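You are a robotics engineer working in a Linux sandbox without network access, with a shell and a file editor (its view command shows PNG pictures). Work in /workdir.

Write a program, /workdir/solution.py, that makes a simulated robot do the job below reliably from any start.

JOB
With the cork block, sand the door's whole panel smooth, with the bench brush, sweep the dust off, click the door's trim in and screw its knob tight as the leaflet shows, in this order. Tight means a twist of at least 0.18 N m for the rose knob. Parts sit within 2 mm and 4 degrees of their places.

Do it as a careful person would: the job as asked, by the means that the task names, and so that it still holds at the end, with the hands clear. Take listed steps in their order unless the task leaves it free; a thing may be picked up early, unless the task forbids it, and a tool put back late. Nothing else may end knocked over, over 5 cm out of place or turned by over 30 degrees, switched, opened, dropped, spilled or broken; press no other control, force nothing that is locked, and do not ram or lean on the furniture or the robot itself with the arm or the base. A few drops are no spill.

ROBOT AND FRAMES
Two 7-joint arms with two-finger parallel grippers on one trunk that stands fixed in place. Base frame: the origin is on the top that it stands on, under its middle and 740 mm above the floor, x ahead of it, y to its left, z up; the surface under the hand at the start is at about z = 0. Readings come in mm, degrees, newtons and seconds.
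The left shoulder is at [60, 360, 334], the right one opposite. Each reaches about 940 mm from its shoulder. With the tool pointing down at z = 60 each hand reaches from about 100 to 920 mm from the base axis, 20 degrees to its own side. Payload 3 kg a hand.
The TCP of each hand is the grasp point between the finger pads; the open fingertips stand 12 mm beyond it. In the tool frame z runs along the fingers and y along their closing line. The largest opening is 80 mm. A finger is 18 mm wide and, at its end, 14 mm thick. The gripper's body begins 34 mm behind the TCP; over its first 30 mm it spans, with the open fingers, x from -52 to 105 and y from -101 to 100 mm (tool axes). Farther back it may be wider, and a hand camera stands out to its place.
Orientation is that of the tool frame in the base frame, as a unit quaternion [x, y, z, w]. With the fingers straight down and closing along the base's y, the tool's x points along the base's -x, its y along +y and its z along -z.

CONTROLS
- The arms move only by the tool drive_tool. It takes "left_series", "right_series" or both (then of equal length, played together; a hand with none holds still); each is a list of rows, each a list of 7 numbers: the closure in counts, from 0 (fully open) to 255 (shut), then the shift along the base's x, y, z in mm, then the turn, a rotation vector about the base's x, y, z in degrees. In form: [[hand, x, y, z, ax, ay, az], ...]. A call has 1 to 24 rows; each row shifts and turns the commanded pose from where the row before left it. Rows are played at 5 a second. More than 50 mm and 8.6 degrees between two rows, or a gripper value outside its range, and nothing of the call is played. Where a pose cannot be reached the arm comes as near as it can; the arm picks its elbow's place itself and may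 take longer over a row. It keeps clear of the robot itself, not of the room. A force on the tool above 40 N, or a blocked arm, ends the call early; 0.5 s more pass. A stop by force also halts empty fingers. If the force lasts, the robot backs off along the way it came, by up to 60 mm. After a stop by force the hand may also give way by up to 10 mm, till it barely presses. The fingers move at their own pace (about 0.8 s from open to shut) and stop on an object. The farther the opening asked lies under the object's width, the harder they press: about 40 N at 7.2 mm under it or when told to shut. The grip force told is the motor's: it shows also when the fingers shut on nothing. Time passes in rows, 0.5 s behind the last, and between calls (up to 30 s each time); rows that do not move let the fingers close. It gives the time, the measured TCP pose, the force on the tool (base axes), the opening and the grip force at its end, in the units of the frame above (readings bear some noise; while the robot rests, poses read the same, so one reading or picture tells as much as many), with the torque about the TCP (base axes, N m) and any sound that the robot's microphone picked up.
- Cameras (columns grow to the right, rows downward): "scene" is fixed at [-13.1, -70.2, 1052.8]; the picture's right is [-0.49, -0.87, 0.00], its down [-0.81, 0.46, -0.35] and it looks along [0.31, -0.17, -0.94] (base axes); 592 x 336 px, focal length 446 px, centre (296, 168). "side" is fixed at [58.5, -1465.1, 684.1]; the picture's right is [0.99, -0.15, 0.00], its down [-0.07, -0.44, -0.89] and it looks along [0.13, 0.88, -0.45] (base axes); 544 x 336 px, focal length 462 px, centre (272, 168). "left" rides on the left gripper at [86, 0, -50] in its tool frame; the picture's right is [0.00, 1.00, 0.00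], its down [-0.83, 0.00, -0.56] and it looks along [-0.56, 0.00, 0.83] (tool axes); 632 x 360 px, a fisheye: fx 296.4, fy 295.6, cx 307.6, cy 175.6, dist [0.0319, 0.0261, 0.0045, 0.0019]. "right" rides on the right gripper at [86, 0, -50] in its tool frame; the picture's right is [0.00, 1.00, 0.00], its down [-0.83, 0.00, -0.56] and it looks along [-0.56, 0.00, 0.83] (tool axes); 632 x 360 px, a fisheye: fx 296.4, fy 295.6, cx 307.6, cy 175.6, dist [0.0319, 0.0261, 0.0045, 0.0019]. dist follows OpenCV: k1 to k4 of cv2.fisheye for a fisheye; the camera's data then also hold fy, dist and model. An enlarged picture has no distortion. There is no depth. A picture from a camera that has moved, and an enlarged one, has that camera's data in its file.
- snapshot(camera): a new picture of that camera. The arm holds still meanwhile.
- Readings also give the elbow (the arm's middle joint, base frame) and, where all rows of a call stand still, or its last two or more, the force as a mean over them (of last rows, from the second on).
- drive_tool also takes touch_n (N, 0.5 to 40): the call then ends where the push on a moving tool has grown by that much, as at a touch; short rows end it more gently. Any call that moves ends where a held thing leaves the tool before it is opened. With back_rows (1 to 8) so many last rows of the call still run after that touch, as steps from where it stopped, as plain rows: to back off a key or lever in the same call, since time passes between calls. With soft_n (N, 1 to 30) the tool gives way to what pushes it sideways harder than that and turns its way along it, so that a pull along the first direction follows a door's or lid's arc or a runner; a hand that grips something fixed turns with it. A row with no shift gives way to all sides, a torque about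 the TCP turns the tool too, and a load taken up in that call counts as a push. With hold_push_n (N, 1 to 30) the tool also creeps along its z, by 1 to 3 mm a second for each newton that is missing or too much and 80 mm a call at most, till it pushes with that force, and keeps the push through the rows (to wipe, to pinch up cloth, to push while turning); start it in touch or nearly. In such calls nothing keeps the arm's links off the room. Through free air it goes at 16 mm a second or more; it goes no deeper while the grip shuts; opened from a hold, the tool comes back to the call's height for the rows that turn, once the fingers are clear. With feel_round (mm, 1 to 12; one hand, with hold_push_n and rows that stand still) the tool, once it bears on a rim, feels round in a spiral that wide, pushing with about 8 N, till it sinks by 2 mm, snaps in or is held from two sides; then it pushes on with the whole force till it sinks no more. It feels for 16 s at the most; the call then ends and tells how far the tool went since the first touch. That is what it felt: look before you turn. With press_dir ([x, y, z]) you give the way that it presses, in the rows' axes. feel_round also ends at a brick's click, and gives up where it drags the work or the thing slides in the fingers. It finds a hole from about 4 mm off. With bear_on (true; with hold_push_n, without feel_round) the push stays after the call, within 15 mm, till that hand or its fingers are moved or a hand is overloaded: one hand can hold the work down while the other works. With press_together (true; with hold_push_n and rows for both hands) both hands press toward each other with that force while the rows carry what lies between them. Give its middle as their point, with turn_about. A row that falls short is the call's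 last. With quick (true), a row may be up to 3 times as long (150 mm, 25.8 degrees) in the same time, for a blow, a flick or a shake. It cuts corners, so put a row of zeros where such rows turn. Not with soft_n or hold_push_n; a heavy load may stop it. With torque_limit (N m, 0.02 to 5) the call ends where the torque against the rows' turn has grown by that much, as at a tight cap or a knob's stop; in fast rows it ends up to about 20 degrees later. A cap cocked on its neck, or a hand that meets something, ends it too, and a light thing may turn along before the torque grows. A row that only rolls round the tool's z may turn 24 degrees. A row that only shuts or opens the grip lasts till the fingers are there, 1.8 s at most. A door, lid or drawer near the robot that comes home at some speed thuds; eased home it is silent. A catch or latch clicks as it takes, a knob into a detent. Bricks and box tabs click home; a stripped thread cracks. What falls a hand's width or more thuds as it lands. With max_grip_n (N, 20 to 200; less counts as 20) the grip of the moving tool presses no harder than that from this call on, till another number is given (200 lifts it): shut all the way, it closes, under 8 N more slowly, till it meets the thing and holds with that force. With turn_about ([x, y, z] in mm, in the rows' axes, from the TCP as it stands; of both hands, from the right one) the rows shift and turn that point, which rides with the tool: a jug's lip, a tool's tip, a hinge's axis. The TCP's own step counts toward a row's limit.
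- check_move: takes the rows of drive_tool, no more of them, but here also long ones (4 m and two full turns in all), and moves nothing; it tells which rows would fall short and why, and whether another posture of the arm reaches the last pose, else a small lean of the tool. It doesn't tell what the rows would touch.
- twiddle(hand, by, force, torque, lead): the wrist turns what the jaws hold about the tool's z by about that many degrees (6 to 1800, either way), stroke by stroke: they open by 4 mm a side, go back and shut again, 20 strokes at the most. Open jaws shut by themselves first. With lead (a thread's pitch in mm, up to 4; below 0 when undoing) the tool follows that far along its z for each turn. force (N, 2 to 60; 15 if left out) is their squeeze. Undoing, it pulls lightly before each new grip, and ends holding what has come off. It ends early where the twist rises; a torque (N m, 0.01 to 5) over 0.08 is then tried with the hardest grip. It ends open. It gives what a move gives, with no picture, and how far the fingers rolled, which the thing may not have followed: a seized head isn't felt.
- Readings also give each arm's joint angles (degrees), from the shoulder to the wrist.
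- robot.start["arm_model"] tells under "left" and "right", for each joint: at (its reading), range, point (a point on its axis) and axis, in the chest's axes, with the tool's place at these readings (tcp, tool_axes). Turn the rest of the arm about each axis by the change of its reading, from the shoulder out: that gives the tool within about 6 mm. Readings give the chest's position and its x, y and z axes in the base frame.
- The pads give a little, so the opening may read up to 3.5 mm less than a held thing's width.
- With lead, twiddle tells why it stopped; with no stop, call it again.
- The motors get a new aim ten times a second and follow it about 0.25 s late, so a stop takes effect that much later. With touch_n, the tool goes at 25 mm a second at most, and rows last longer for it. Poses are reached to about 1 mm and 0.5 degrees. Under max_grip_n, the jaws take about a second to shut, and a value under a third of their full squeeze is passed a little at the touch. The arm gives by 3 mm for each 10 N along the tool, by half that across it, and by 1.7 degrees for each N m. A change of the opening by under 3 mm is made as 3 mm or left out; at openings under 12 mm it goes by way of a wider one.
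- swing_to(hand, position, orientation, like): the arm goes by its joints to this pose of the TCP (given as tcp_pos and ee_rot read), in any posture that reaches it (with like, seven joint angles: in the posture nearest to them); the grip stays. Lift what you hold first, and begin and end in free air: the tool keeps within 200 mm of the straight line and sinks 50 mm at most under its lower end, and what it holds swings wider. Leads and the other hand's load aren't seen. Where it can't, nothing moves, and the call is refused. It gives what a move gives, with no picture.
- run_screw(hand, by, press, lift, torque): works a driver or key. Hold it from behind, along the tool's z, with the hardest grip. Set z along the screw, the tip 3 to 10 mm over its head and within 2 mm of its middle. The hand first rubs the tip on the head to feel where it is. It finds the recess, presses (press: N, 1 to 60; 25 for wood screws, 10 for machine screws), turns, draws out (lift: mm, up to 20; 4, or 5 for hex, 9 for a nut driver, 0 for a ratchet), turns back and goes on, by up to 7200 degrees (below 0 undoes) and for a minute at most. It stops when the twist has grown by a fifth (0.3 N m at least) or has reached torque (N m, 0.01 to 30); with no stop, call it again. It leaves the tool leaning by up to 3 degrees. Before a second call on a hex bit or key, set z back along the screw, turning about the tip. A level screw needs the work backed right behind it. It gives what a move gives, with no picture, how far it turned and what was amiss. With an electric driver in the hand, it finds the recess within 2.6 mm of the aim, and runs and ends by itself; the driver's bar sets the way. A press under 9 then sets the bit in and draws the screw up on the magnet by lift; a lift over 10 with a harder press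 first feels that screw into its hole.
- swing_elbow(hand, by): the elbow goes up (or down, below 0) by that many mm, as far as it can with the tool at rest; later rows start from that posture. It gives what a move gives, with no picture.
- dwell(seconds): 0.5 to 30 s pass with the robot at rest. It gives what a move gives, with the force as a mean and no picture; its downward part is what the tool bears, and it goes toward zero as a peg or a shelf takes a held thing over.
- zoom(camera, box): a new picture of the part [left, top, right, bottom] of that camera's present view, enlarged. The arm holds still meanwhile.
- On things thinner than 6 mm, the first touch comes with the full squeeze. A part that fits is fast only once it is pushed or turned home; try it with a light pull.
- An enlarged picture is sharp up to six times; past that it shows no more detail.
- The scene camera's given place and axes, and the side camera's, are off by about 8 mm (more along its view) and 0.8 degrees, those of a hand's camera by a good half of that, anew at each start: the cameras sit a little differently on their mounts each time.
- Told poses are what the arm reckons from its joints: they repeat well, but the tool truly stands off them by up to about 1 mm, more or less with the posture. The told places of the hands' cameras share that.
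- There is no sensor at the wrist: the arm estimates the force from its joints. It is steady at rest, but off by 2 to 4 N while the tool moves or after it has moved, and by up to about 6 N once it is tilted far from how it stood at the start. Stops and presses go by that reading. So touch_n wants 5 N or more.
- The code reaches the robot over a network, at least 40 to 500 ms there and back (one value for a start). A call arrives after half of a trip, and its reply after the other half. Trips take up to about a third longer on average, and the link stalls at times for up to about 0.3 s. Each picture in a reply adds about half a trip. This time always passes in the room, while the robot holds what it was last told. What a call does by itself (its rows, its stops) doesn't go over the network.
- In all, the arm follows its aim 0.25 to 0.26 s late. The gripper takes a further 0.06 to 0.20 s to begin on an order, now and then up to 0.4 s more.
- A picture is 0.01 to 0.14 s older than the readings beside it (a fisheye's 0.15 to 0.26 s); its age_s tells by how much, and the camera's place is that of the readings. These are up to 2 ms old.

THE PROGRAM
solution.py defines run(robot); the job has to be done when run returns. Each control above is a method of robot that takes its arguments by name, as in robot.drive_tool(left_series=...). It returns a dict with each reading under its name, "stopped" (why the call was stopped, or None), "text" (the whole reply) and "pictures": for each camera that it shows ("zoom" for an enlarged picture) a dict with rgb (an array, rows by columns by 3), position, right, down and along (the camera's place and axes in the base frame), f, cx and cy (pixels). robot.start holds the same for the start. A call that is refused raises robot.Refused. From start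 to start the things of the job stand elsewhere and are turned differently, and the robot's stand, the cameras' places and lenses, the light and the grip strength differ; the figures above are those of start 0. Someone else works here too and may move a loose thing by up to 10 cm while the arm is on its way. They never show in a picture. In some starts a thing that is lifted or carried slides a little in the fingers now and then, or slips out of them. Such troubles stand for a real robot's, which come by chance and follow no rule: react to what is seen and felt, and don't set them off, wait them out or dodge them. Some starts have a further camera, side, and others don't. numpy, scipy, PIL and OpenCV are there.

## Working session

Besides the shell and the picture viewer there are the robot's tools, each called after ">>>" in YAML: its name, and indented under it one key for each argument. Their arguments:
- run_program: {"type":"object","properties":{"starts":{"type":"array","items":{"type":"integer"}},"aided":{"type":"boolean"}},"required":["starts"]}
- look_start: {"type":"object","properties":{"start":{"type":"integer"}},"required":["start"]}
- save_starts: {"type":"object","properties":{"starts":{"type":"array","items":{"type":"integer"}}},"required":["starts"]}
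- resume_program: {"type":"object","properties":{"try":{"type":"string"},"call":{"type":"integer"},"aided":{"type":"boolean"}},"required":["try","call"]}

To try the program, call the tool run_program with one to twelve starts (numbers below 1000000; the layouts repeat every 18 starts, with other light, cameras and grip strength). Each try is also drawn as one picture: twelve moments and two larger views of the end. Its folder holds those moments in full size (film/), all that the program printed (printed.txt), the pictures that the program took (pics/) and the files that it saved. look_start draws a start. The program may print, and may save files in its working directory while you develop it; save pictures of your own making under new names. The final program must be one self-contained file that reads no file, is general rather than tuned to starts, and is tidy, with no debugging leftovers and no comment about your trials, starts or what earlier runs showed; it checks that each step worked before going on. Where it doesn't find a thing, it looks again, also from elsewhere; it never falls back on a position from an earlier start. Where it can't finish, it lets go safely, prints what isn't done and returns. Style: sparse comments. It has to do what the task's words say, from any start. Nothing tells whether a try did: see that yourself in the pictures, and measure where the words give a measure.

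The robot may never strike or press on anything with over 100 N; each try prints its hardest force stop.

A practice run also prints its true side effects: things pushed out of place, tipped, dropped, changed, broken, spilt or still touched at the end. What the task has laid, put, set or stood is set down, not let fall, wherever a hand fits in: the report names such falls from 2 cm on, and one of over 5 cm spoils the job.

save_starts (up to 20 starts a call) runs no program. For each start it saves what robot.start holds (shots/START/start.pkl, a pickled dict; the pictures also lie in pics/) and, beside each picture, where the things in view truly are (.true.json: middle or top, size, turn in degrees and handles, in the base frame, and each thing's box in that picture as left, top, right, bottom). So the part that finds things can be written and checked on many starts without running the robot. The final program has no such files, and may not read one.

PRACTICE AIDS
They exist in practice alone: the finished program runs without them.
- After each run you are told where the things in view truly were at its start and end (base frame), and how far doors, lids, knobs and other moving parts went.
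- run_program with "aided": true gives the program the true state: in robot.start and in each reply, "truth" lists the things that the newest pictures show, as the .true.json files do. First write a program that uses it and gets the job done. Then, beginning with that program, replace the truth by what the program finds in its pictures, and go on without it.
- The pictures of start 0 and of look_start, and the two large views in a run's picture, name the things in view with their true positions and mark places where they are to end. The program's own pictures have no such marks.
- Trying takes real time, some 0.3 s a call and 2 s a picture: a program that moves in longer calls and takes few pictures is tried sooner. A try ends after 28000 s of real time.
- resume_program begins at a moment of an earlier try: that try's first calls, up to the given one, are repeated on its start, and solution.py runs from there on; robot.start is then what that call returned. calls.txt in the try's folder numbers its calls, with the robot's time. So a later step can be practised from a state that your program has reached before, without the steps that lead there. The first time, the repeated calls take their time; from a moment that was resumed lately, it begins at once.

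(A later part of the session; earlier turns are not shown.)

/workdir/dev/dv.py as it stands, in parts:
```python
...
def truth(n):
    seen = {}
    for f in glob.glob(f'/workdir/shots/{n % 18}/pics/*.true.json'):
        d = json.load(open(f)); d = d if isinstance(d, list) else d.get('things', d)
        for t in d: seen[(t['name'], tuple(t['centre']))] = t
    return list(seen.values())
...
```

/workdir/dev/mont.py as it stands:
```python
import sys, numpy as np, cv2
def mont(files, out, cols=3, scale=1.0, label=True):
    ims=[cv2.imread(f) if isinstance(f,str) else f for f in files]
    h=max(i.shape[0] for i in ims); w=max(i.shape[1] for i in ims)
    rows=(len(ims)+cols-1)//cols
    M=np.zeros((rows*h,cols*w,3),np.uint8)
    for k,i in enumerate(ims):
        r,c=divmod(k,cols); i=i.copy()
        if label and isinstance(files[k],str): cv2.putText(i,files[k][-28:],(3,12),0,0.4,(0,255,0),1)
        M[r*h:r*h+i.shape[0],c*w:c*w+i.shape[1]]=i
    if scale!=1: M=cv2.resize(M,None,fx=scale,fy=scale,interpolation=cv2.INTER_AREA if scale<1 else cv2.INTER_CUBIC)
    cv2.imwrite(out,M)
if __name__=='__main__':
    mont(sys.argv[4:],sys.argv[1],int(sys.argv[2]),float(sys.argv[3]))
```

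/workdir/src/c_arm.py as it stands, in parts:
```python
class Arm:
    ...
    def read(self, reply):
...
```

View /workdir/dev/m1.png

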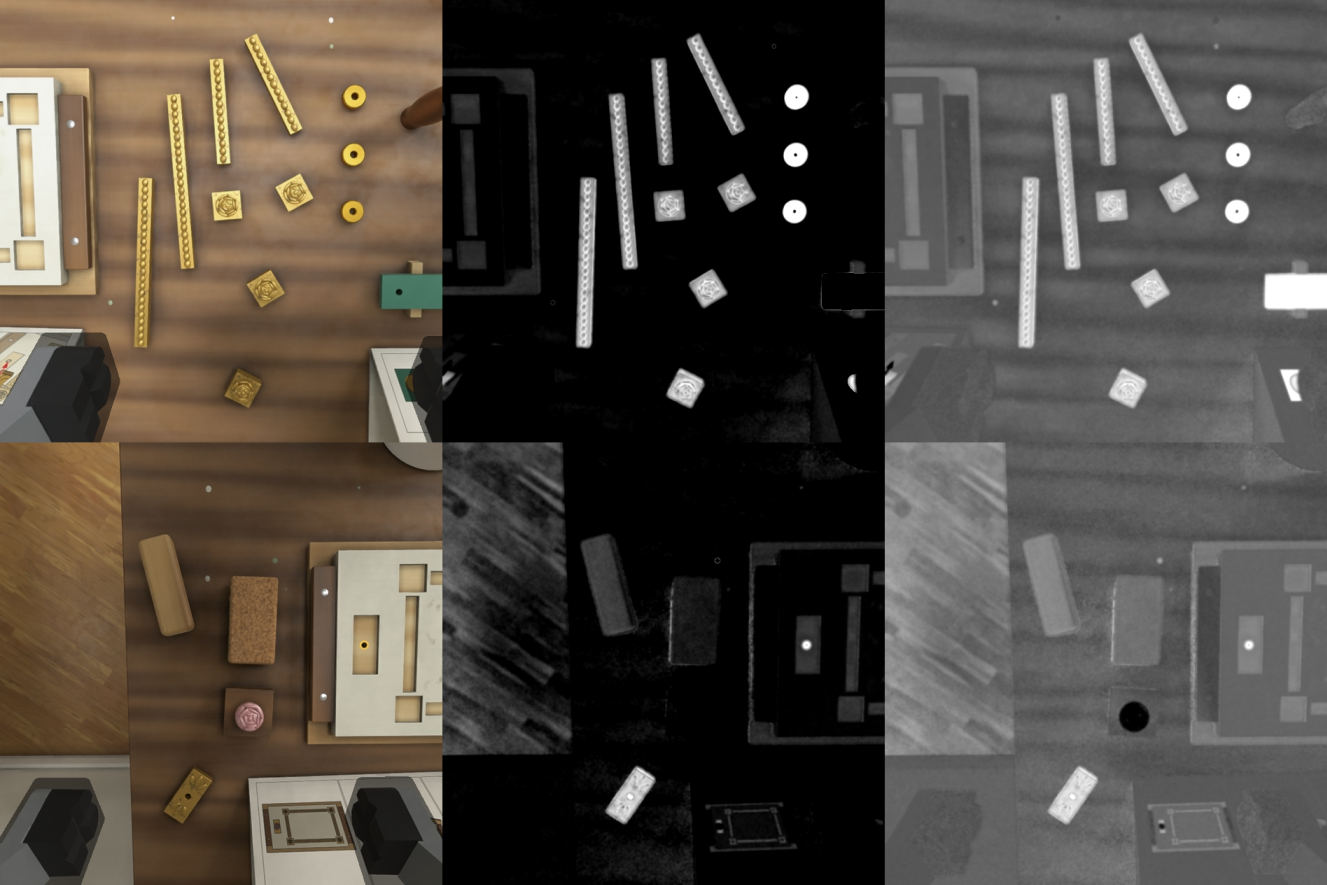

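```bash
cd /workdir; ls; ls src dev; wc -l src/*; cat src/a_base.py src/b_view.py
```

```text
dev
pics
runs
shots
solution.py
src
start0
dev:
ba.npy
ba.py
dv.py
kin.py
lib0.py
m1.png
m2.png
meas.py
mont.py
vis.py

src:
a_base.py
b_view.py
c_arm.py
d_things.py
   78 src/a_base.py
  167 src/b_view.py
   83 src/c_arm.py
   76 src/d_things.py
  404 total
"""Sand and sweep the door's panel, click its trim in and screw its knob on.

Poses are 4x4 matrices in the base frame (mm, degrees). A hand's frame has its origin at the TCP,
z up out of the wrist, y along the closing line and x pointing away from the hand's camera.
"""
from itertools import product

import cv2
import numpy as np
from numpy.linalg import inv, norm
from scipy.ndimage import gaussian_filter1d, map_coordinates
from scipy.optimize import least_squares
from scipy.spatial.transform import Rotation as Rot

# Length, width and height of each kind of thing; its frame lies in the middle of its underside.
SIZE = {'rose': (30, 30, 12), 'long strip': (184, 14, 12), 'short strip': (108, 14, 12), 'plate': (66, 28, 10),
        'cork block': (96, 54, 40), 'brush': (104, 36, 50), 'knob': (31, 31, 50), 'holder': (56, 56, 26)}
TRIM = ('rose', 'long strip', 'short strip', 'plate')
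TOOL_COLOUR = {'cork block': (0.06, 0.62), 'brush': (0.13, 0.52)}
# The door's frame lies on the middle of its panel; the knob's end is towards -y.
DOOR = (-105, 105, -196, 144)
DOOR_HEIGHT, POCKET_DEPTH, PLAY = 30, 5, 1.25
POCKETS = ([('rose', x, y, 0) for y in (-112, 112) for x in (-74, 74)]
           + [('long strip', x, 0, 90) for x in (-74, 74)]
           + [('short strip', 0, y, 0) for y in (-112, 112)] + [('plate', 0, -163, 0)])
FLIP = np.diag([-1.0, 1.0, -1.0])
MOUNT = np.array([[0, 0.8275, 0.5614, -86], [1, 0, 0, 0], [0, 0.5614, -0.8275, 50], [0, 0, 0, 1]])
FINGERTIP = 12
FOLDED, STRETCHED = 232, 700


class Failed(Exception):
    """A step could not be done."""


def pose(p=(0, 0, 0), yaw=0.0, pitch=0.0, roll=0.0):
    T = np.eye(4)
    T[:3, :3] = Rot.from_euler('ZYX', [yaw, pitch, roll], degrees=True).as_matrix()
    T[:3, 3] = p
    return T


def nudge(v):
    return pose(v[:3], *v[3:6])


def angles(T):
    return Rot.from_matrix(T[:3, :3]).as_euler('ZYX', degrees=True)


def carry(T, points):
    return np.asarray(points, float) @ T[:3, :3].T + T[:3, 3]


def raised(T, dz):
    return pose((0, 0, dz)) @ T


def wrap(angle, period=360):
    return (angle + period / 2) % period - period / 2


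def corners(x0, x1, y0, y1, z0, z1):
    return np.array(list(product((x0, x1), (y0, y1), (z0, z1))), float)


def seat(pocket):
    """Frame of a pocket's mouth in the door's frame."""
    return pose((pocket[1], pocket[2], 0), pocket[3])


def block(size):
    return corners(-size[0] / 2, size[0] / 2, -size[1] / 2, size[1] / 2, 0, size[2])


def finger_boxes(width):
    return [(-x, x, *sorted((side * (width / 2 + near), side * (width / 2 + far))), low, high) for side in (-1, 1)
            for x, near, far, low, high in ((9, 0, 14, -FINGERTIP, 8), (11, 2, 20, 8, 16), (11, 7, 26, 16, 35))]


class View:
    """A picture from a hand's camera, with the mounting error of that camera taken out."""

    def __init__(self, picture, hand, error, width, white):
        self.picture, self.rgb, self.hand = picture, picture['rgb'], hand.copy()
        axes = np.stack([picture[k] for k in ('right', 'down', 'along')], 1)
        self.hand[:3, :3] = Rot.from_matrix(axes @ MOUNT[:3, :3].T).as_matrix()
        self.frame = self.hand @ MOUNT @ nudge(error)
        self.eye = self.frame[:3, 3]
        self.blue = self.rgb[..., 2].astype(np.float32)
        self.logs = np.log(cv2.GaussianBlur(self.rgb.astype(np.float32), (0, 0), 1) + 4) - np.float32(white)
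        red, self.light, blue = np.moveaxis(self.logs, -1, 0)
        # Bench and door have no yellowness; gold has much of it and the pink knob less than none.
        self.yellow, self.warm = 2 * self.light - red - blue, red - blue
        self.gold = np.clip(self.yellow, 0, 0.5) * 2 * (red > self.light)
        self.hidden = np.zeros(self.blue.shape, bool)
        for box in finger_boxes(width) + [(-20, 20, -103, 103, 34, 50)]:
            self.hidden |= self.cover(carry(self.hand, corners(*box)), 6)

    def project(self, points):
        c = self.picture
        x, y, z = np.moveaxis(carry(inv(self.frame), points), -1, 0)
        if 'dist' in c:
            r = np.hypot(x, y) + 1e-9
            t = np.arctan2(r, z)
            scale = t * np.polyval([*c['dist'][::-1], 1], t * t) / r
        else:
            scale = 1 / np.maximum(z, 1e-3)
        return np.stack([c['cx'] + c['f'] * scale * x, c['cy'] + c.get('fy', c['f']) * scale * y], -1)

    def ground(self, uv, z):
        """Where the rays through pixels of an enlarged picture meet the height z."""
        c = self.picture
        rays = np.c_[(np.reshape(uv, (-1, 2)) - (c['cx'], c['cy'])) / c['f'], np.ones(np.size(uv) // 2)] @ self.frame[:3, :3].T
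        return self.eye + rays * ((z - self.eye[2]) / rays[:, 2:])

    def cover(self, points, grow=0):
        """The pixels that the hull of these points covers."""
        hull = cv2.convexHull(np.clip(self.project(points), -1e4, 1e4).round().astype(np.int32))
        mask = cv2.fillConvexPoly(np.zeros(self.blue.shape, np.uint8), hull, 1)
        return (cv2.polylines(mask, [hull], True, 1, 2 * grow) if grow else mask) > 0

    def inside(self, uv, margin=0):
        return ((uv > margin) & (uv < np.array(self.rgb.shape[1::-1]) - 1 - margin)).all(-1)

    def flat(self, image, frame, half, step):
        """The image laid onto the xy plane of a frame; rows run along y and columns along x."""
        x, y = np.meshgrid(*[np.arange(-round(h / step), round(h / step) + 1) * step for h in half])
        uv = self.project(carry(frame, np.stack([x, y, 0 * x], -1))).astype(np.float32)
        return cv2.remap(image, uv[..., 0], uv[..., 1], cv2.INTER_LINEAR)

    def edges(self, image, lines, reach):
        """Where the image rises most steeply across each model line, within reach mm of it."""
        points, tangents, outward = lines
        uv = self.project(points)
        along = self.project(points + tangents) - uv
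        along /= norm(along, axis=1)[:, None]
        across = along[:, ::-1] * [-1, 1]
        across *= np.sign(((self.project(points + outward) - uv) * across).sum(1))[:, None]
        per_mm = self.picture['f'] / norm(points - self.eye, axis=1)
        span = np.maximum(reach * per_mm, 4)
        offsets = np.linspace(-1, 1, 61) * span[:, None]
        at = (uv[:, None, None] + offsets[..., None, None] * across[:, None, None]
              + np.arange(-3, 4)[:, None] * along[:, None, None])
        profile = map_coordinates(image, [at[..., 1], at[..., 0]], order=1).mean(2)
        slope = gaussian_filter1d(profile, 2, axis=1, order=1)
        peak = np.clip((slope * np.hamming(121)[30:91]).argmax(1), 1, 59)
        before, top, after = (slope[np.arange(len(peak)), peak + k] for k in (-1, 0, 1))
        shift = np.clip(0.5 * (before - after) / np.minimum(before - 2 * top + after, -1e-9), -1, 1)
        found = uv + across * ((peak + shift - 30) * span / 30)[:, None]
        free = self.inside(uv, span[:, None] + 4) & (map_coordinates(self.hidden, (uv.T[::-1] + found.T[::-1]) / 2, order=0) == 0)
        good = free & (peak > 2) & (peak < 58) & (top > 0.25 * np.percentile(top * free, 90))
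        return found, across / per_mm[:, None], good, free

    def misfit(self, points, seen):
        found, across, good, _ = seen
        return ((self.project(points) - found) * across).sum(1) * good


def place_lines(T, lines):
    return carry(T, lines[0]), lines[1] @ T[:3, :3].T, lines[2] @ T[:3, :3].T


def side_lines(x0, x1, y0, y1, sign, gap):
    """Points along a rectangle with its tangents and normals."""
    rows = []
    for a, b in (((x0, y0), (x1, y0)), ((x1, y0), (x1, y1)), ((x1, y1), (x0, y1)), ((x0, y1), (x0, y0))):
        a, b = np.array([*a, 0.0]), np.array([*b, 0.0])
        length = norm(b - a)
        t = (b - a) / length
        rows += [(a + s * t, t, sign * np.cross(t, (0, 0, 1))) for s in np.linspace(2.5, length - 2.5, int(length / gap) + 3)]
    return tuple(np.array(rows).transpose(1, 0, 2))


def pocket_lines(pocket, gap):
    length, width = (np.array(SIZE[pocket[0]][:2]) + PLAY) / 2
    return place_lines(seat(pocket), side_lines(-length, length, -width, width, 1, gap))


def join(all_lines):
    return tuple(np.concatenate(column) for column in zip(*all_lines))


def match(view, image, template, frame, half, step, yaws):
    """Best score and pose of a template on the xy plane of a frame."""
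    flat = view.flat(image, frame, (half, half), step)
    middle = (len(flat) - 1) / 2
    best = (-np.inf, None)
    for yaw in yaws:
        turned = cv2.warpAffine(flat, cv2.getRotationMatrix2D((middle, middle), yaw, 1), flat.shape[::-1])
        _, score, _, at = cv2.minMaxLoc(cv2.matchTemplate(turned, template, cv2.TM_CCOEFF_NORMED))
        if score > best[0]:
            x, y = (np.array(at) + (np.array(template.shape[::-1]) - 1) / 2 - middle) * step
            best = (score, frame @ pose(yaw=yaw) @ pose((x, y, 0)))
    return best


def door_template(step):
    x, y = np.meshgrid(np.arange(-120, 121, step), np.arange(-210, 211, step))
    template = ((x > DOOR[0]) & (x < DOOR[1]) & (y > DOOR[2]) & (y < DOOR[3])).astype(np.float32)
    for pocket in POCKETS:
        local = carry(inv(seat(pocket)), np.stack([x, y, 0 * x], -1))
        template[(abs(local[..., :2]) < np.array(SIZE[pocket[0]][:2]) / 2).all(-1)] = 0.3
    return template


def fit_pose(view, image, lines_at, start, sigma, reaches):
    """Move a model until its lines lie on the picture's edges; gives its pose and the edges that agree."""
    v = np.zeros(6)
    for reach in reaches:
        lines = lines_at(carry(inv(start @ nudge(v)), view.eye))
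        seen = view.edges(image, place_lines(start @ nudge(v), lines), reach)

        def residuals(v):
            return np.r_[view.misfit(carry(start @ nudge(v), lines[0]), seen), 0.1 * v / sigma]
        v = least_squares(residuals, v, loss='cauchy', f_scale=reach / 5, max_nfev=15).x
    found, across, good, free = seen
    return start @ nudge(v), (found, across, good & (abs(residuals(v)[:-6]) < reaches[-1] / 3), free)


def agreement(seen):
    return seen[2].sum() / max(seen[3].sum(), 8)


def calibrate(views, door, firmness):
    """The door's pose and the camera's mounting error, from several views of the empty pockets."""
    lines = join([pocket_lines(pocket, 12) for pocket in POCKETS])
    sights = []
    for view in views:
        _, rough = match(view, view.blue, door_template(2), door, 250, 2, (-3, -1, 1, 3))
        _, seen = fit_pose(view, view.blue, lambda _: lines, rough, np.array([9, 9, 9, 2, 1, 1]), (7, 5, 3, 2, 1.2))
        if agreement(seen) > 0.6:
            sights.append((view, seen))
    if len(sights) < 3:
        raise Failed('the door could not be measured')

    def residuals(v):
        points = carry(door @ nudge(v[6:12]), lines[0])
        out = [v[:6] * 0.01, v[6:12] * firmness, v[12:] * np.tile([1, 1, 1, 8, 8, 8], len(sights))]
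        for (view, seen), sag in zip(sights, v[12:].reshape(-1, 6)):
            view.frame = view.hand @ MOUNT @ nudge(v[:6]) @ nudge(sag)
            out.append(view.misfit(points, seen))
        return np.concatenate(out)
    v = least_squares(residuals, np.zeros(12 + 6 * len(sights)), max_nfev=20).x
    return door @ nudge(v[6:12]), v[:6]
```

```bash
cd /workdir; cat src/c_arm.py src/d_things.py; cat dev/dv.py; cat /tmp/tail.py; cat /tmp/a.py
```

```text
class Arm:
    def __init__(self, robot, side):
        self.robot, self.side = robot, side
        self.shoulder = np.add(robot.start['arm_model'][side]['point'][1], robot.start['chest position'])
        self.error, self.white = np.zeros(6), np.zeros(3)
        self.closure = 0
        self.read(robot.start)

    def read(self, reply):
        self.reply = reply
        self.pose = pose(reply[self.side + '_tcp_pos'])
        self.pose[:3, :3] = Rot.from_quat(reply[self.side + '_ee_rot']).as_matrix() @ FLIP
        self.width = reply[self.side + '_grip_width']
        self.force = np.array(reply[self.side + '_contact_force'])
        self.joints = np.array(reply[self.side + '_joint angles'])
        return reply

    def bearing(self, p):
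        return np.degrees(np.arctan2(p[1] - self.shoulder[1], p[0] - self.shoulder[0]))

    def stretch(self, T):
        """Distance from shoulder to wrist with the elbow up, and the hand's twist off the arm's plane."""
        x, y, z = (carry(T, (0, 0, 207)) - self.shoulder) @ T[:3, :3]
        return np.hypot(np.hypot(x, y) - 88, z), np.degrees(np.arctan2(y, x))

    def unfolded(self, T):
        """The pose, pushed away from the shoulder as far as the elbow needs."""
        outward = pose(carry(pose(yaw=self.bearing(T[:3, 3])), (2, 0, 0)))
        while self.stretch(T)[0] < FOLDED:
            T = outward @ T
        return T

    def play(self, rows, **options):
        series = [[self.closure, *map(float, row)] for row in rows]
        for i in range(0, len(series), 24):
            self.read(self.robot.drive_tool(**{self.side + '_series': series[i:i + 24]}, **options))
            if self.reply['stopped']:
                break
        return self.reply

    def move(self, target, step=40, detour=False, **options):
        """Go straight to a pose; with detour, bow round the space too near the shoulder."""
        ends = np.array([[*T[:3, 3], *angles(T)] for T in (self.pose, target)])
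        for end in ends:
            end[3] = self.bearing(end) + wrap(end[3] - self.bearing(end))
        change = ends[1] - ends[0]
        count = int(max(norm(change[:3]) / step, norm(change[3:]) / 7.5)) + 1
        path = [nudge(v) for v in np.linspace(*ends, count + 1)]
        if detour:
            path[1:-1] = map(self.unfolded, path[1:-1])
        rows = []
        for a, b in zip(path, path[1:]):
            row = np.r_[b[:3, 3] - a[:3, 3], Rot.from_matrix(b[:3, :3] @ a[:3, :3].T).as_rotvec(degrees=True)]
            parts = int(norm(row[:3]) / 49) + 1
            rows += [row / parts] * parts
        return self.play(rows + [np.zeros(6)], **options)

    def open_to(self, width):
        self.closure = int(np.clip(255 * (1 - width / 80), 0, 255))
        self.play([np.zeros(6)])

    def aim(self, point, distance, yaw, pitch):
        """The hand's pose from which its camera looks at a point."""
        T = pose(yaw=yaw, pitch=pitch)
        T[:3, 3] = point - carry(T @ MOUNT, (0, 0, distance))
        return self.unfolded(T)

    def snapshot(self):
        return View(self.robot.snapshot(camera=self.side)['pictures'][self.side], self.pose, self.error, self.width, self.white)

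    def zoom(self, points):
        """An enlarged picture that takes in these points."""
        lens = self.robot.start['pictures'][self.side]
        view = View(lens, self.pose, self.error, self.width, self.white)
        view.frame = self.pose @ MOUNT @ nudge(self.error)
        uv = view.project(points)
        size = np.array(lens['rgb'].shape[1::-1])
        half = np.minimum(max(np.ptp(uv, axis=0).max() / 2, 50), size / 2)
        middle = np.clip((uv.min(0) + uv.max(0)) / 2, half, size - half)
        reply = self.robot.zoom(camera=self.side, box=[int(v) for v in (*(middle - half), *(middle + half))])
        return View(reply['pictures']['zoom'], self.pose, self.error, self.width, self.white)


def box_lines(size, eye):
    """The outline of a box as seen from a point in its own frame."""
    limits = np.array([block(size).min(0), block(size).max(0)])
    facing = np.array([eye < limits[0], eye > limits[1]])
    rows = []
    for k, a, b in product(range(3), (0, 1), (0, 1)):
        i, j = (k + 1) % 3, (k + 2) % 3
        if facing[a, i] != facing[b, j]:
            for s in np.linspace(limits[0, k] + 1.5, limits[1, k] - 1.5, min(int(size[k] / 1.5), 40)):
                point, outward = np.zeros(3), np.zeros(3)
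                point[[k, i, j]] = s, limits[a, i], limits[b, j]
                outward[[i, j]] = 2 * a - 1, 2 * b - 1
                rows.append((point, np.eye(3)[k], outward))
    return tuple(np.array(rows).transpose(1, 0, 2))


def blobs(mask, least):
    """Masks of the connected patches of at least so many pixels."""
    clean = cv2.morphologyEx(mask.astype(np.uint8), cv2.MORPH_OPEN, np.ones((3, 3)))
    count, labels, stats, _ = cv2.connectedComponentsWithStats(cv2.morphologyEx(clean, cv2.MORPH_CLOSE, np.ones((5, 5))))
    return [labels == i for i in range(1, count) if stats[i, cv2.CC_STAT_AREA] >= least]


def pixels(mask):
    return np.argwhere(mask)[:, ::-1].astype(float)


def pixel_size(view, z):
    return (view.eye[2] - z) / view.picture['f']


def footprint(view, mask, z):
    """Pose, length and width of the smallest rectangle round a patch."""
    middle, sides, yaw = cv2.minAreaRect(view.ground(pixels(mask), z)[:, :2].astype(np.float32))
    return pose((*middle, z), yaw + 90 * (sides[1] > sides[0])), max(sides), min(sides)


def fit_trim(view, mask, floor):
    """The kind and pose of the trim that best explains a gold patch lying at this height, if any does."""
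    rough, length, width = footprint(view, mask, floor + 6)
    image = -cv2.GaussianBlur(view.gold * cv2.dilate(mask.astype(np.uint8), np.ones((7, 7))), (0, 0), 0.5)
    best = (0.8, None)
    for kind in TRIM:
        size = SIZE[kind]
        if -5 < length - size[0] < 28 and -5 < width - size[1] < 28:
            T, seen = fit_pose(view, image, lambda eye: box_lines(size, eye), raised(rough, -6),
                               np.array([20, 20, 1e-3, 40, 1e-3, 1e-3]), (8, 5, 3, 2))
            covered = view.cover(carry(T, block(size))) & ~view.hidden
            overlap = (covered & mask).sum() / (covered | mask).sum()
            if overlap > best[0] and agreement(seen) > 0.6:
                best = (overlap, (kind, T))
    return best[1]


def find_tool(view, kind, floor, centre, half, step):
    """The cork block or the brush, by the colour and shape of its top."""
    yellow, warm = TOOL_COLOUR[kind]
    smooth = 1.5 / pixel_size(view, floor)
    away = ((cv2.GaussianBlur(view.yellow, (0, 0), smooth) - yellow) / 0.05) ** 2 + ((view.warm - warm) / 0.2) ** 2
    length, width, height = SIZE[kind]
    template = np.pad(np.ones((round(width / step), round(length / step)), np.float32), round(12 / step))
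    image = np.exp(-away).astype(np.float32) * ~view.hidden
    score, T = match(view, image, template, pose((*centre[:2], floor + height - 2)), half, step, range(-90, 90, 4))
    score, T = match(view, image, template, T, 80, step, np.arange(-3, 3.1, 0.5))
    return score, raised(T, 2 - height)


def find_leaflet(view, floor):
    """Frame of the middle of a standing leaflet's front edge."""
    template = np.zeros((150, 16), np.float32)
    template[5:-5, 10:] = 1
    paper = (view.warm < 0.2).astype(np.float32) * ~view.hidden
    score, T = match(view, paper, template, pose((*view.eye[:2], floor)), 480, 3, range(-24, 25))
    return score, T @ pose((6, 0, 0))
import sys, glob, pickle, json
import numpy as np, cv2
sys.path.insert(0, '/workdir/dev')
from mont import mont
exec(''.join(open(f).read() for f in sorted(glob.glob('/workdir/src/[a-y]_*.py'))))
np.set_printoptions(precision=2, suppress=True, linewidth=170)
RUNS = ['runs/017_start0', 'runs/017_start7'] + ['runs/018_start%d' % i for i in (2, 4, 8, 9, 12, 13, 16, 5)]
def cal(run): return pickle.load(open(run + '/cal.pkl', 'rb'))
def load(run, name):
    pic, hand = pickle.load(open(f'{run}/{name}.pkl', 'rb')); c = cal(run)
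    e = c[3] if name[0] == 'l' else c[2]
    p, h = pickle.load(open(f"{run}/{'l' if name[0] == 'l' else 'r'}c1.pkl", 'rb'))
    v = View(p, h, e, 80, 0); w = np.median(v.flat(v.logs, c[0] @ pose((0, 134, 0)), (80, 4), 1), (0, 1))
    return View(pic, hand, e, 80, w - w[1])
def truth(n):
    seen = {}
    for f in glob.glob(f'/workdir/shots/{n % 18}/pics/*.true.json'):
        d = json.load(open(f)); d = d if isinstance(d, list) else d.get('things', d)
        for t in d: seen[(t['name'], tuple(t['centre']))] = t
    return list(seen.values())
def bgr(v): return v.rgb[..., ::-1].copy()

import pickle, time
def keep(name, view):
    pickle.dump((view.picture, view.hand), open(name + '.pkl', 'wb'))
def run(robot):
    L, R = Arm(robot, 'left'), Arm(robot, 'right')
    L.error = np.array([-3.68, 1.34, -0.92, -0.55, 0.1, -0.09])
    for a in (L, R):
        T = a.pose.copy(); T[2, 3] = 360; a.move(T)
    R.move(pose((420, -330, 260), 0, 0), detour=True)
    L.move(pose((420, 60, 330), -90, -45), detour=True)
    hs = []
    for i, (yaw, w) in enumerate(((0, 40), (-90, 40), (90, 80))):
        R.move(pose((420, -330, 260), yaw, 0)); R.open_to(w)
        keep('l%d' % i, L.zoom(carry(R.pose, corners(-150, 150, -150, 150, -20, 280)))); hs.append(R.pose)
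    R.move(pose((330, -640, 320), -30, 20), detour=True)
    L.move(L.aim((150, 0, 0), 400, -90, 30), detour=True); keep('lp', L.snapshot())
    pickle.dump((hs, None, R.error, L.error), open('cal.pkl', 'wb'))
exec(open('dev/dv.py').read())
ims=[]
f=lambda a: cv2.cvtColor(np.clip(a,0,255).astype(np.uint8),cv2.COLOR_GRAY2BGR)
for r,nm in ((RUNS[0],'lz'),(RUNS[8],'tz')):
    v=load(r,nm); im=bgr(v); im[v.hidden]//=2
    ims+=[im,f(v.gold*255),f(v.yellow*300+100)]
    print(np.median(v.yellow),np.median(v.warm),np.median(v.logs,(0,1)),np.median(v.rgb,(0,1)))
v=load(RUNS[0],'rc1'); door=cal(RUNS[0])[0]
p=v.flat(v.blue,door@pose((0,140,0)),(40,20),1).mean(1); print(p.round())
mont(ims,'dev/m1.png',3,0.7)
```

View /workdir/dev/m1.png

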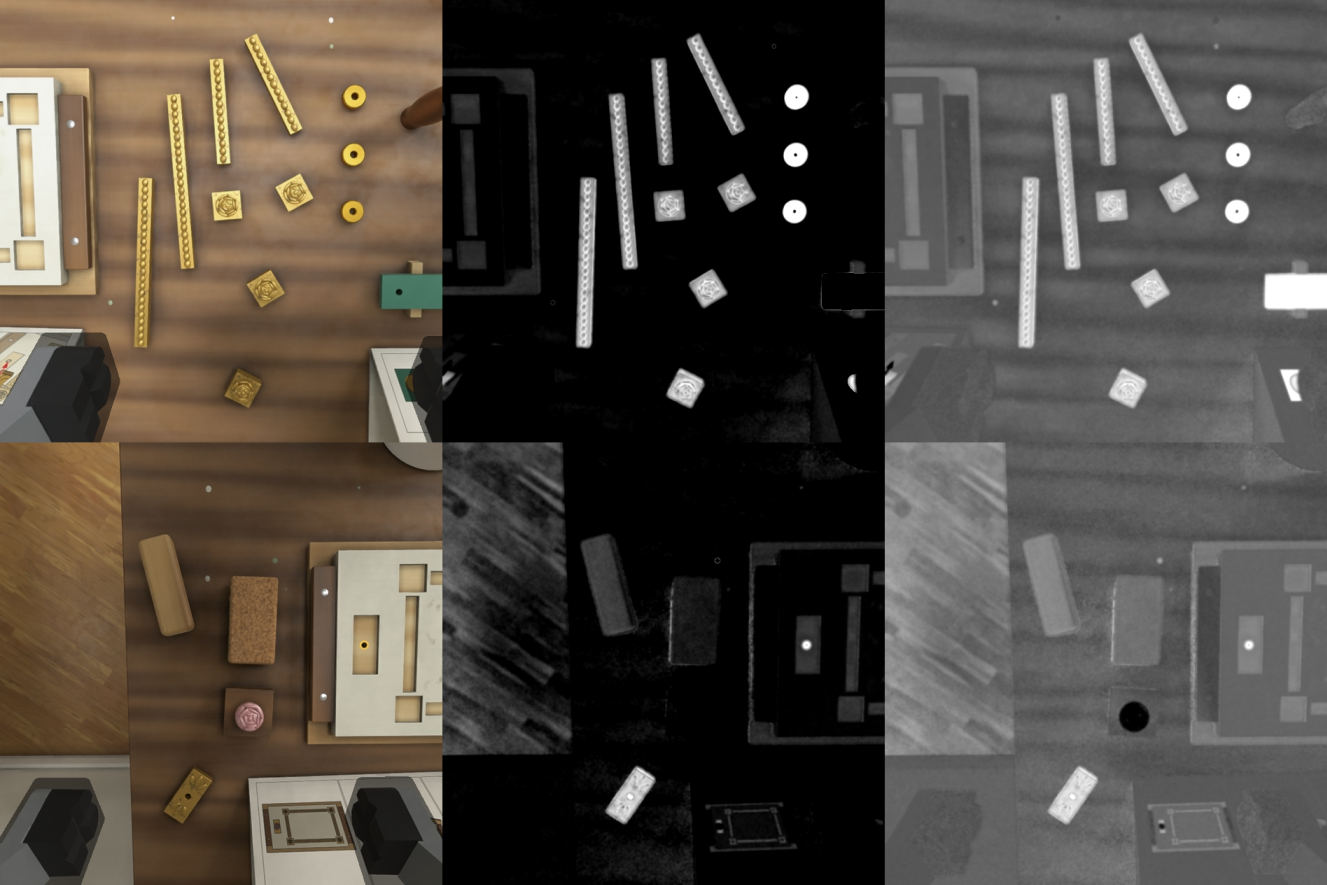

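View /workdir/start0/pics/000_scene.png

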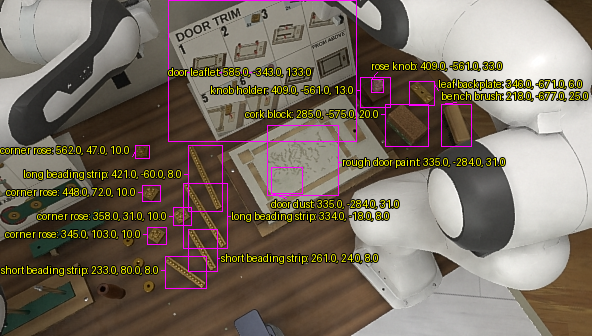

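```bash
cd /workdir; cat dev/mont.py; ls runs | head -80; ls runs/017_start0; python3 - <<'E'
exec(open('dev/dv.py').read())
for t in truth(0): print(t)
E
```

```text
import sys, numpy as np, cv2
def mont(files, out, cols=3, scale=1.0, label=True):
    ims=[cv2.imread(f) if isinstance(f,str) else f for f in files]
    h=max(i.shape[0] for i in ims); w=max(i.shape[1] for i in ims)
    rows=(len(ims)+cols-1)//cols
    M=np.zeros((rows*h,cols*w,3),np.uint8)
    for k,i in enumerate(ims):
        r,c=divmod(k,cols); i=i.copy()
        if label and isinstance(files[k],str): cv2.putText(i,files[k][-28:],(3,12),0,0.4,(0,255,0),1)
        M[r*h:r*h+i.shape[0],c*w:c*w+i.shape[1]]=i
    if scale!=1: M=cv2.resize(M,None,fx=scale,fy=scale,interpolation=cv2.INTER_AREA if scale<1 else cv2.INTER_CUBIC)
    cv2.imwrite(out,M)
if __name__=='__main__':
    mont(sys.argv[4:],sys.argv[1],int(sys.argv[2]),float(sys.argv[3]))
002_start0
003_start0
004_start0
005_start0
006_start0
007_start0
008_start0
009_start0
010_start0
011_start0
012_start0
013_start0
014_start0
015_start0
016_start0
016_start7
017_start0
017_start7
018_start12
018_start13
018_start16
018_start2
018_start4
018_start5
018_start8
018_start9
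019_start0
cal.pkl
calls.txt
film
film.png
lc1.pkl
lc2.pkl
lc3.pkl
lc4.pkl
ls.pkl
lz.pkl
pics
printed.txt
rc1.pkl
rc2.pkl
rc3.pkl
rc4.pkl
rc5.pkl
rc6.pkl
rs.pkl
solution.py
ts.pkl
tz.pkl
{'name': 'cork block', 'centre': [285.0, -575.0, 20.0], 'size': [96.0, 54.0, 40.0], 'yaw': 10.0, 'tilt': 0, 'foot_top_z': [0.0, 40.0]}
{'name': 'rough door paint', 'centre': [335.0, -284.0, 31.0], 'size': [180.0, 105.0, 1.0], 'yaw': -90.0, 'tilt': 0, 'foot_top_z': [30.0, 31.0], 'box': [-29, -178, 166, -21]}
{'name': 'bench brush', 'centre': [218.0, -677.0, 25.0], 'size': [104.0, 36.0, 50.0], 'yaw': -18.0, 'tilt': 0, 'foot_top_z': [0.0, 50.0]}
{'name': 'door dust', 'centre': [335.0, -284.0, 31.0], 'size': [180.0, 105.0, 1.0], 'yaw': -90.0, 'tilt': 0, 'foot_top_z': [30.0, 31.0], 'box': [63, -177, 160, -115]}
{'name': 'leaf backplate', 'centre': [346.0, -671.0, 6.0], 'size': [28.0, 66.0, 11.0], 'yaw': -82.0, 'tilt': 0, 'foot_top_z': [0.0, 11.0]}
{'name': 'corner rose', 'centre': [345.0, 103.0, 10.0], 'size': [30.0, 30.0, 20.0], 'yaw': -61.0, 'tilt': 0, 'foot_top_z': [0.0, 20.0], 'box': [393, -148, 439, -102]}
{'name': 'corner rose', 'centre': [358.0, 31.0, 10.0], 'size': [30.0, 30.0, 20.0], 'yaw': -85.0, 'tilt': 0, 'foot_top_z': [0.0, 20.0], 'box': [337, -137, 371, -104]}
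{'name': 'corner rose', 'centre': [562.0, 47.0, 10.0], 'size': [30.0, 30.0, 20.0], 'yaw': -117.0, 'tilt': 0, 'foot_top_z': [0.0, 20.0], 'box': [343, 33, 379, 67]}
{'name': 'corner rose', 'centre': [448.0, 72.0, 10.0], 'size': [30.0, 30.0, 20.0], 'yaw': -59.0, 'tilt': 0, 'foot_top_z': [0.0, 20.0], 'box': [366, -61, 406, -21]}
{'name': 'long beading strip', 'centre': [421.0, -60.0, 8.0], 'size': [184.0, 14.0, 16.0], 'yaw': -3.0, 'tilt': 0, 'foot_top_z': [0.0, 16.0], 'box': [252, -149, 284, 11]}
{'name': 'long beading strip', 'centre': [334.0, -18.0, 8.0], 'size': [184.0, 14.0, 16.0], 'yaw': 4.0, 'tilt': 0, 'foot_top_z': [0.0, 16.0], 'box': [294, -193, 319, -62]}
{'name': 'short beading strip', 'centre': [261.0, 24.0, 8.0], 'size': [14.0, 108.0, 16.0], 'yaw': -86.0, 'tilt': 0, 'foot_top_z': [0.0, 16.0], 'box': [339, -192, 362, -154]}
{'name': 'short beading strip', 'centre': [233.0, 80.0, 8.0], 'size': [14.0, 108.0, 16.0], 'yaw': -64.0, 'tilt': 0, 'foot_top_z': [0.0, 16.0], 'box': [407, -186, 430, -171]}
{'name': 'rose knob', 'centre': [409.0, -561.0, 33.0], 'size': [31.0, 31.0, 50.0], 'yaw': -90.0, 'tilt': 0, 'foot_top_z': [8.0, 58.0]}
{'name': 'door leaflet', 'centre': [585.0, -343.0, 133.0], 'size': [420.0, 193.0, 265.0], 'yaw': -92.0, 'tilt': 0, 'foot_top_z': [0.0, 265.0], 'box': [-60, -13, 236, 266]}
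{'name': 'knob holder', 'centre': [409.0, -561.0, 13.0], 'size': [56.0, 56.0, 26.0], 'yaw': -90.0, 'tilt': 0, 'foot_top_z': [0.0, 26.0], 'box': [-44, -37, -2, 22]}
```

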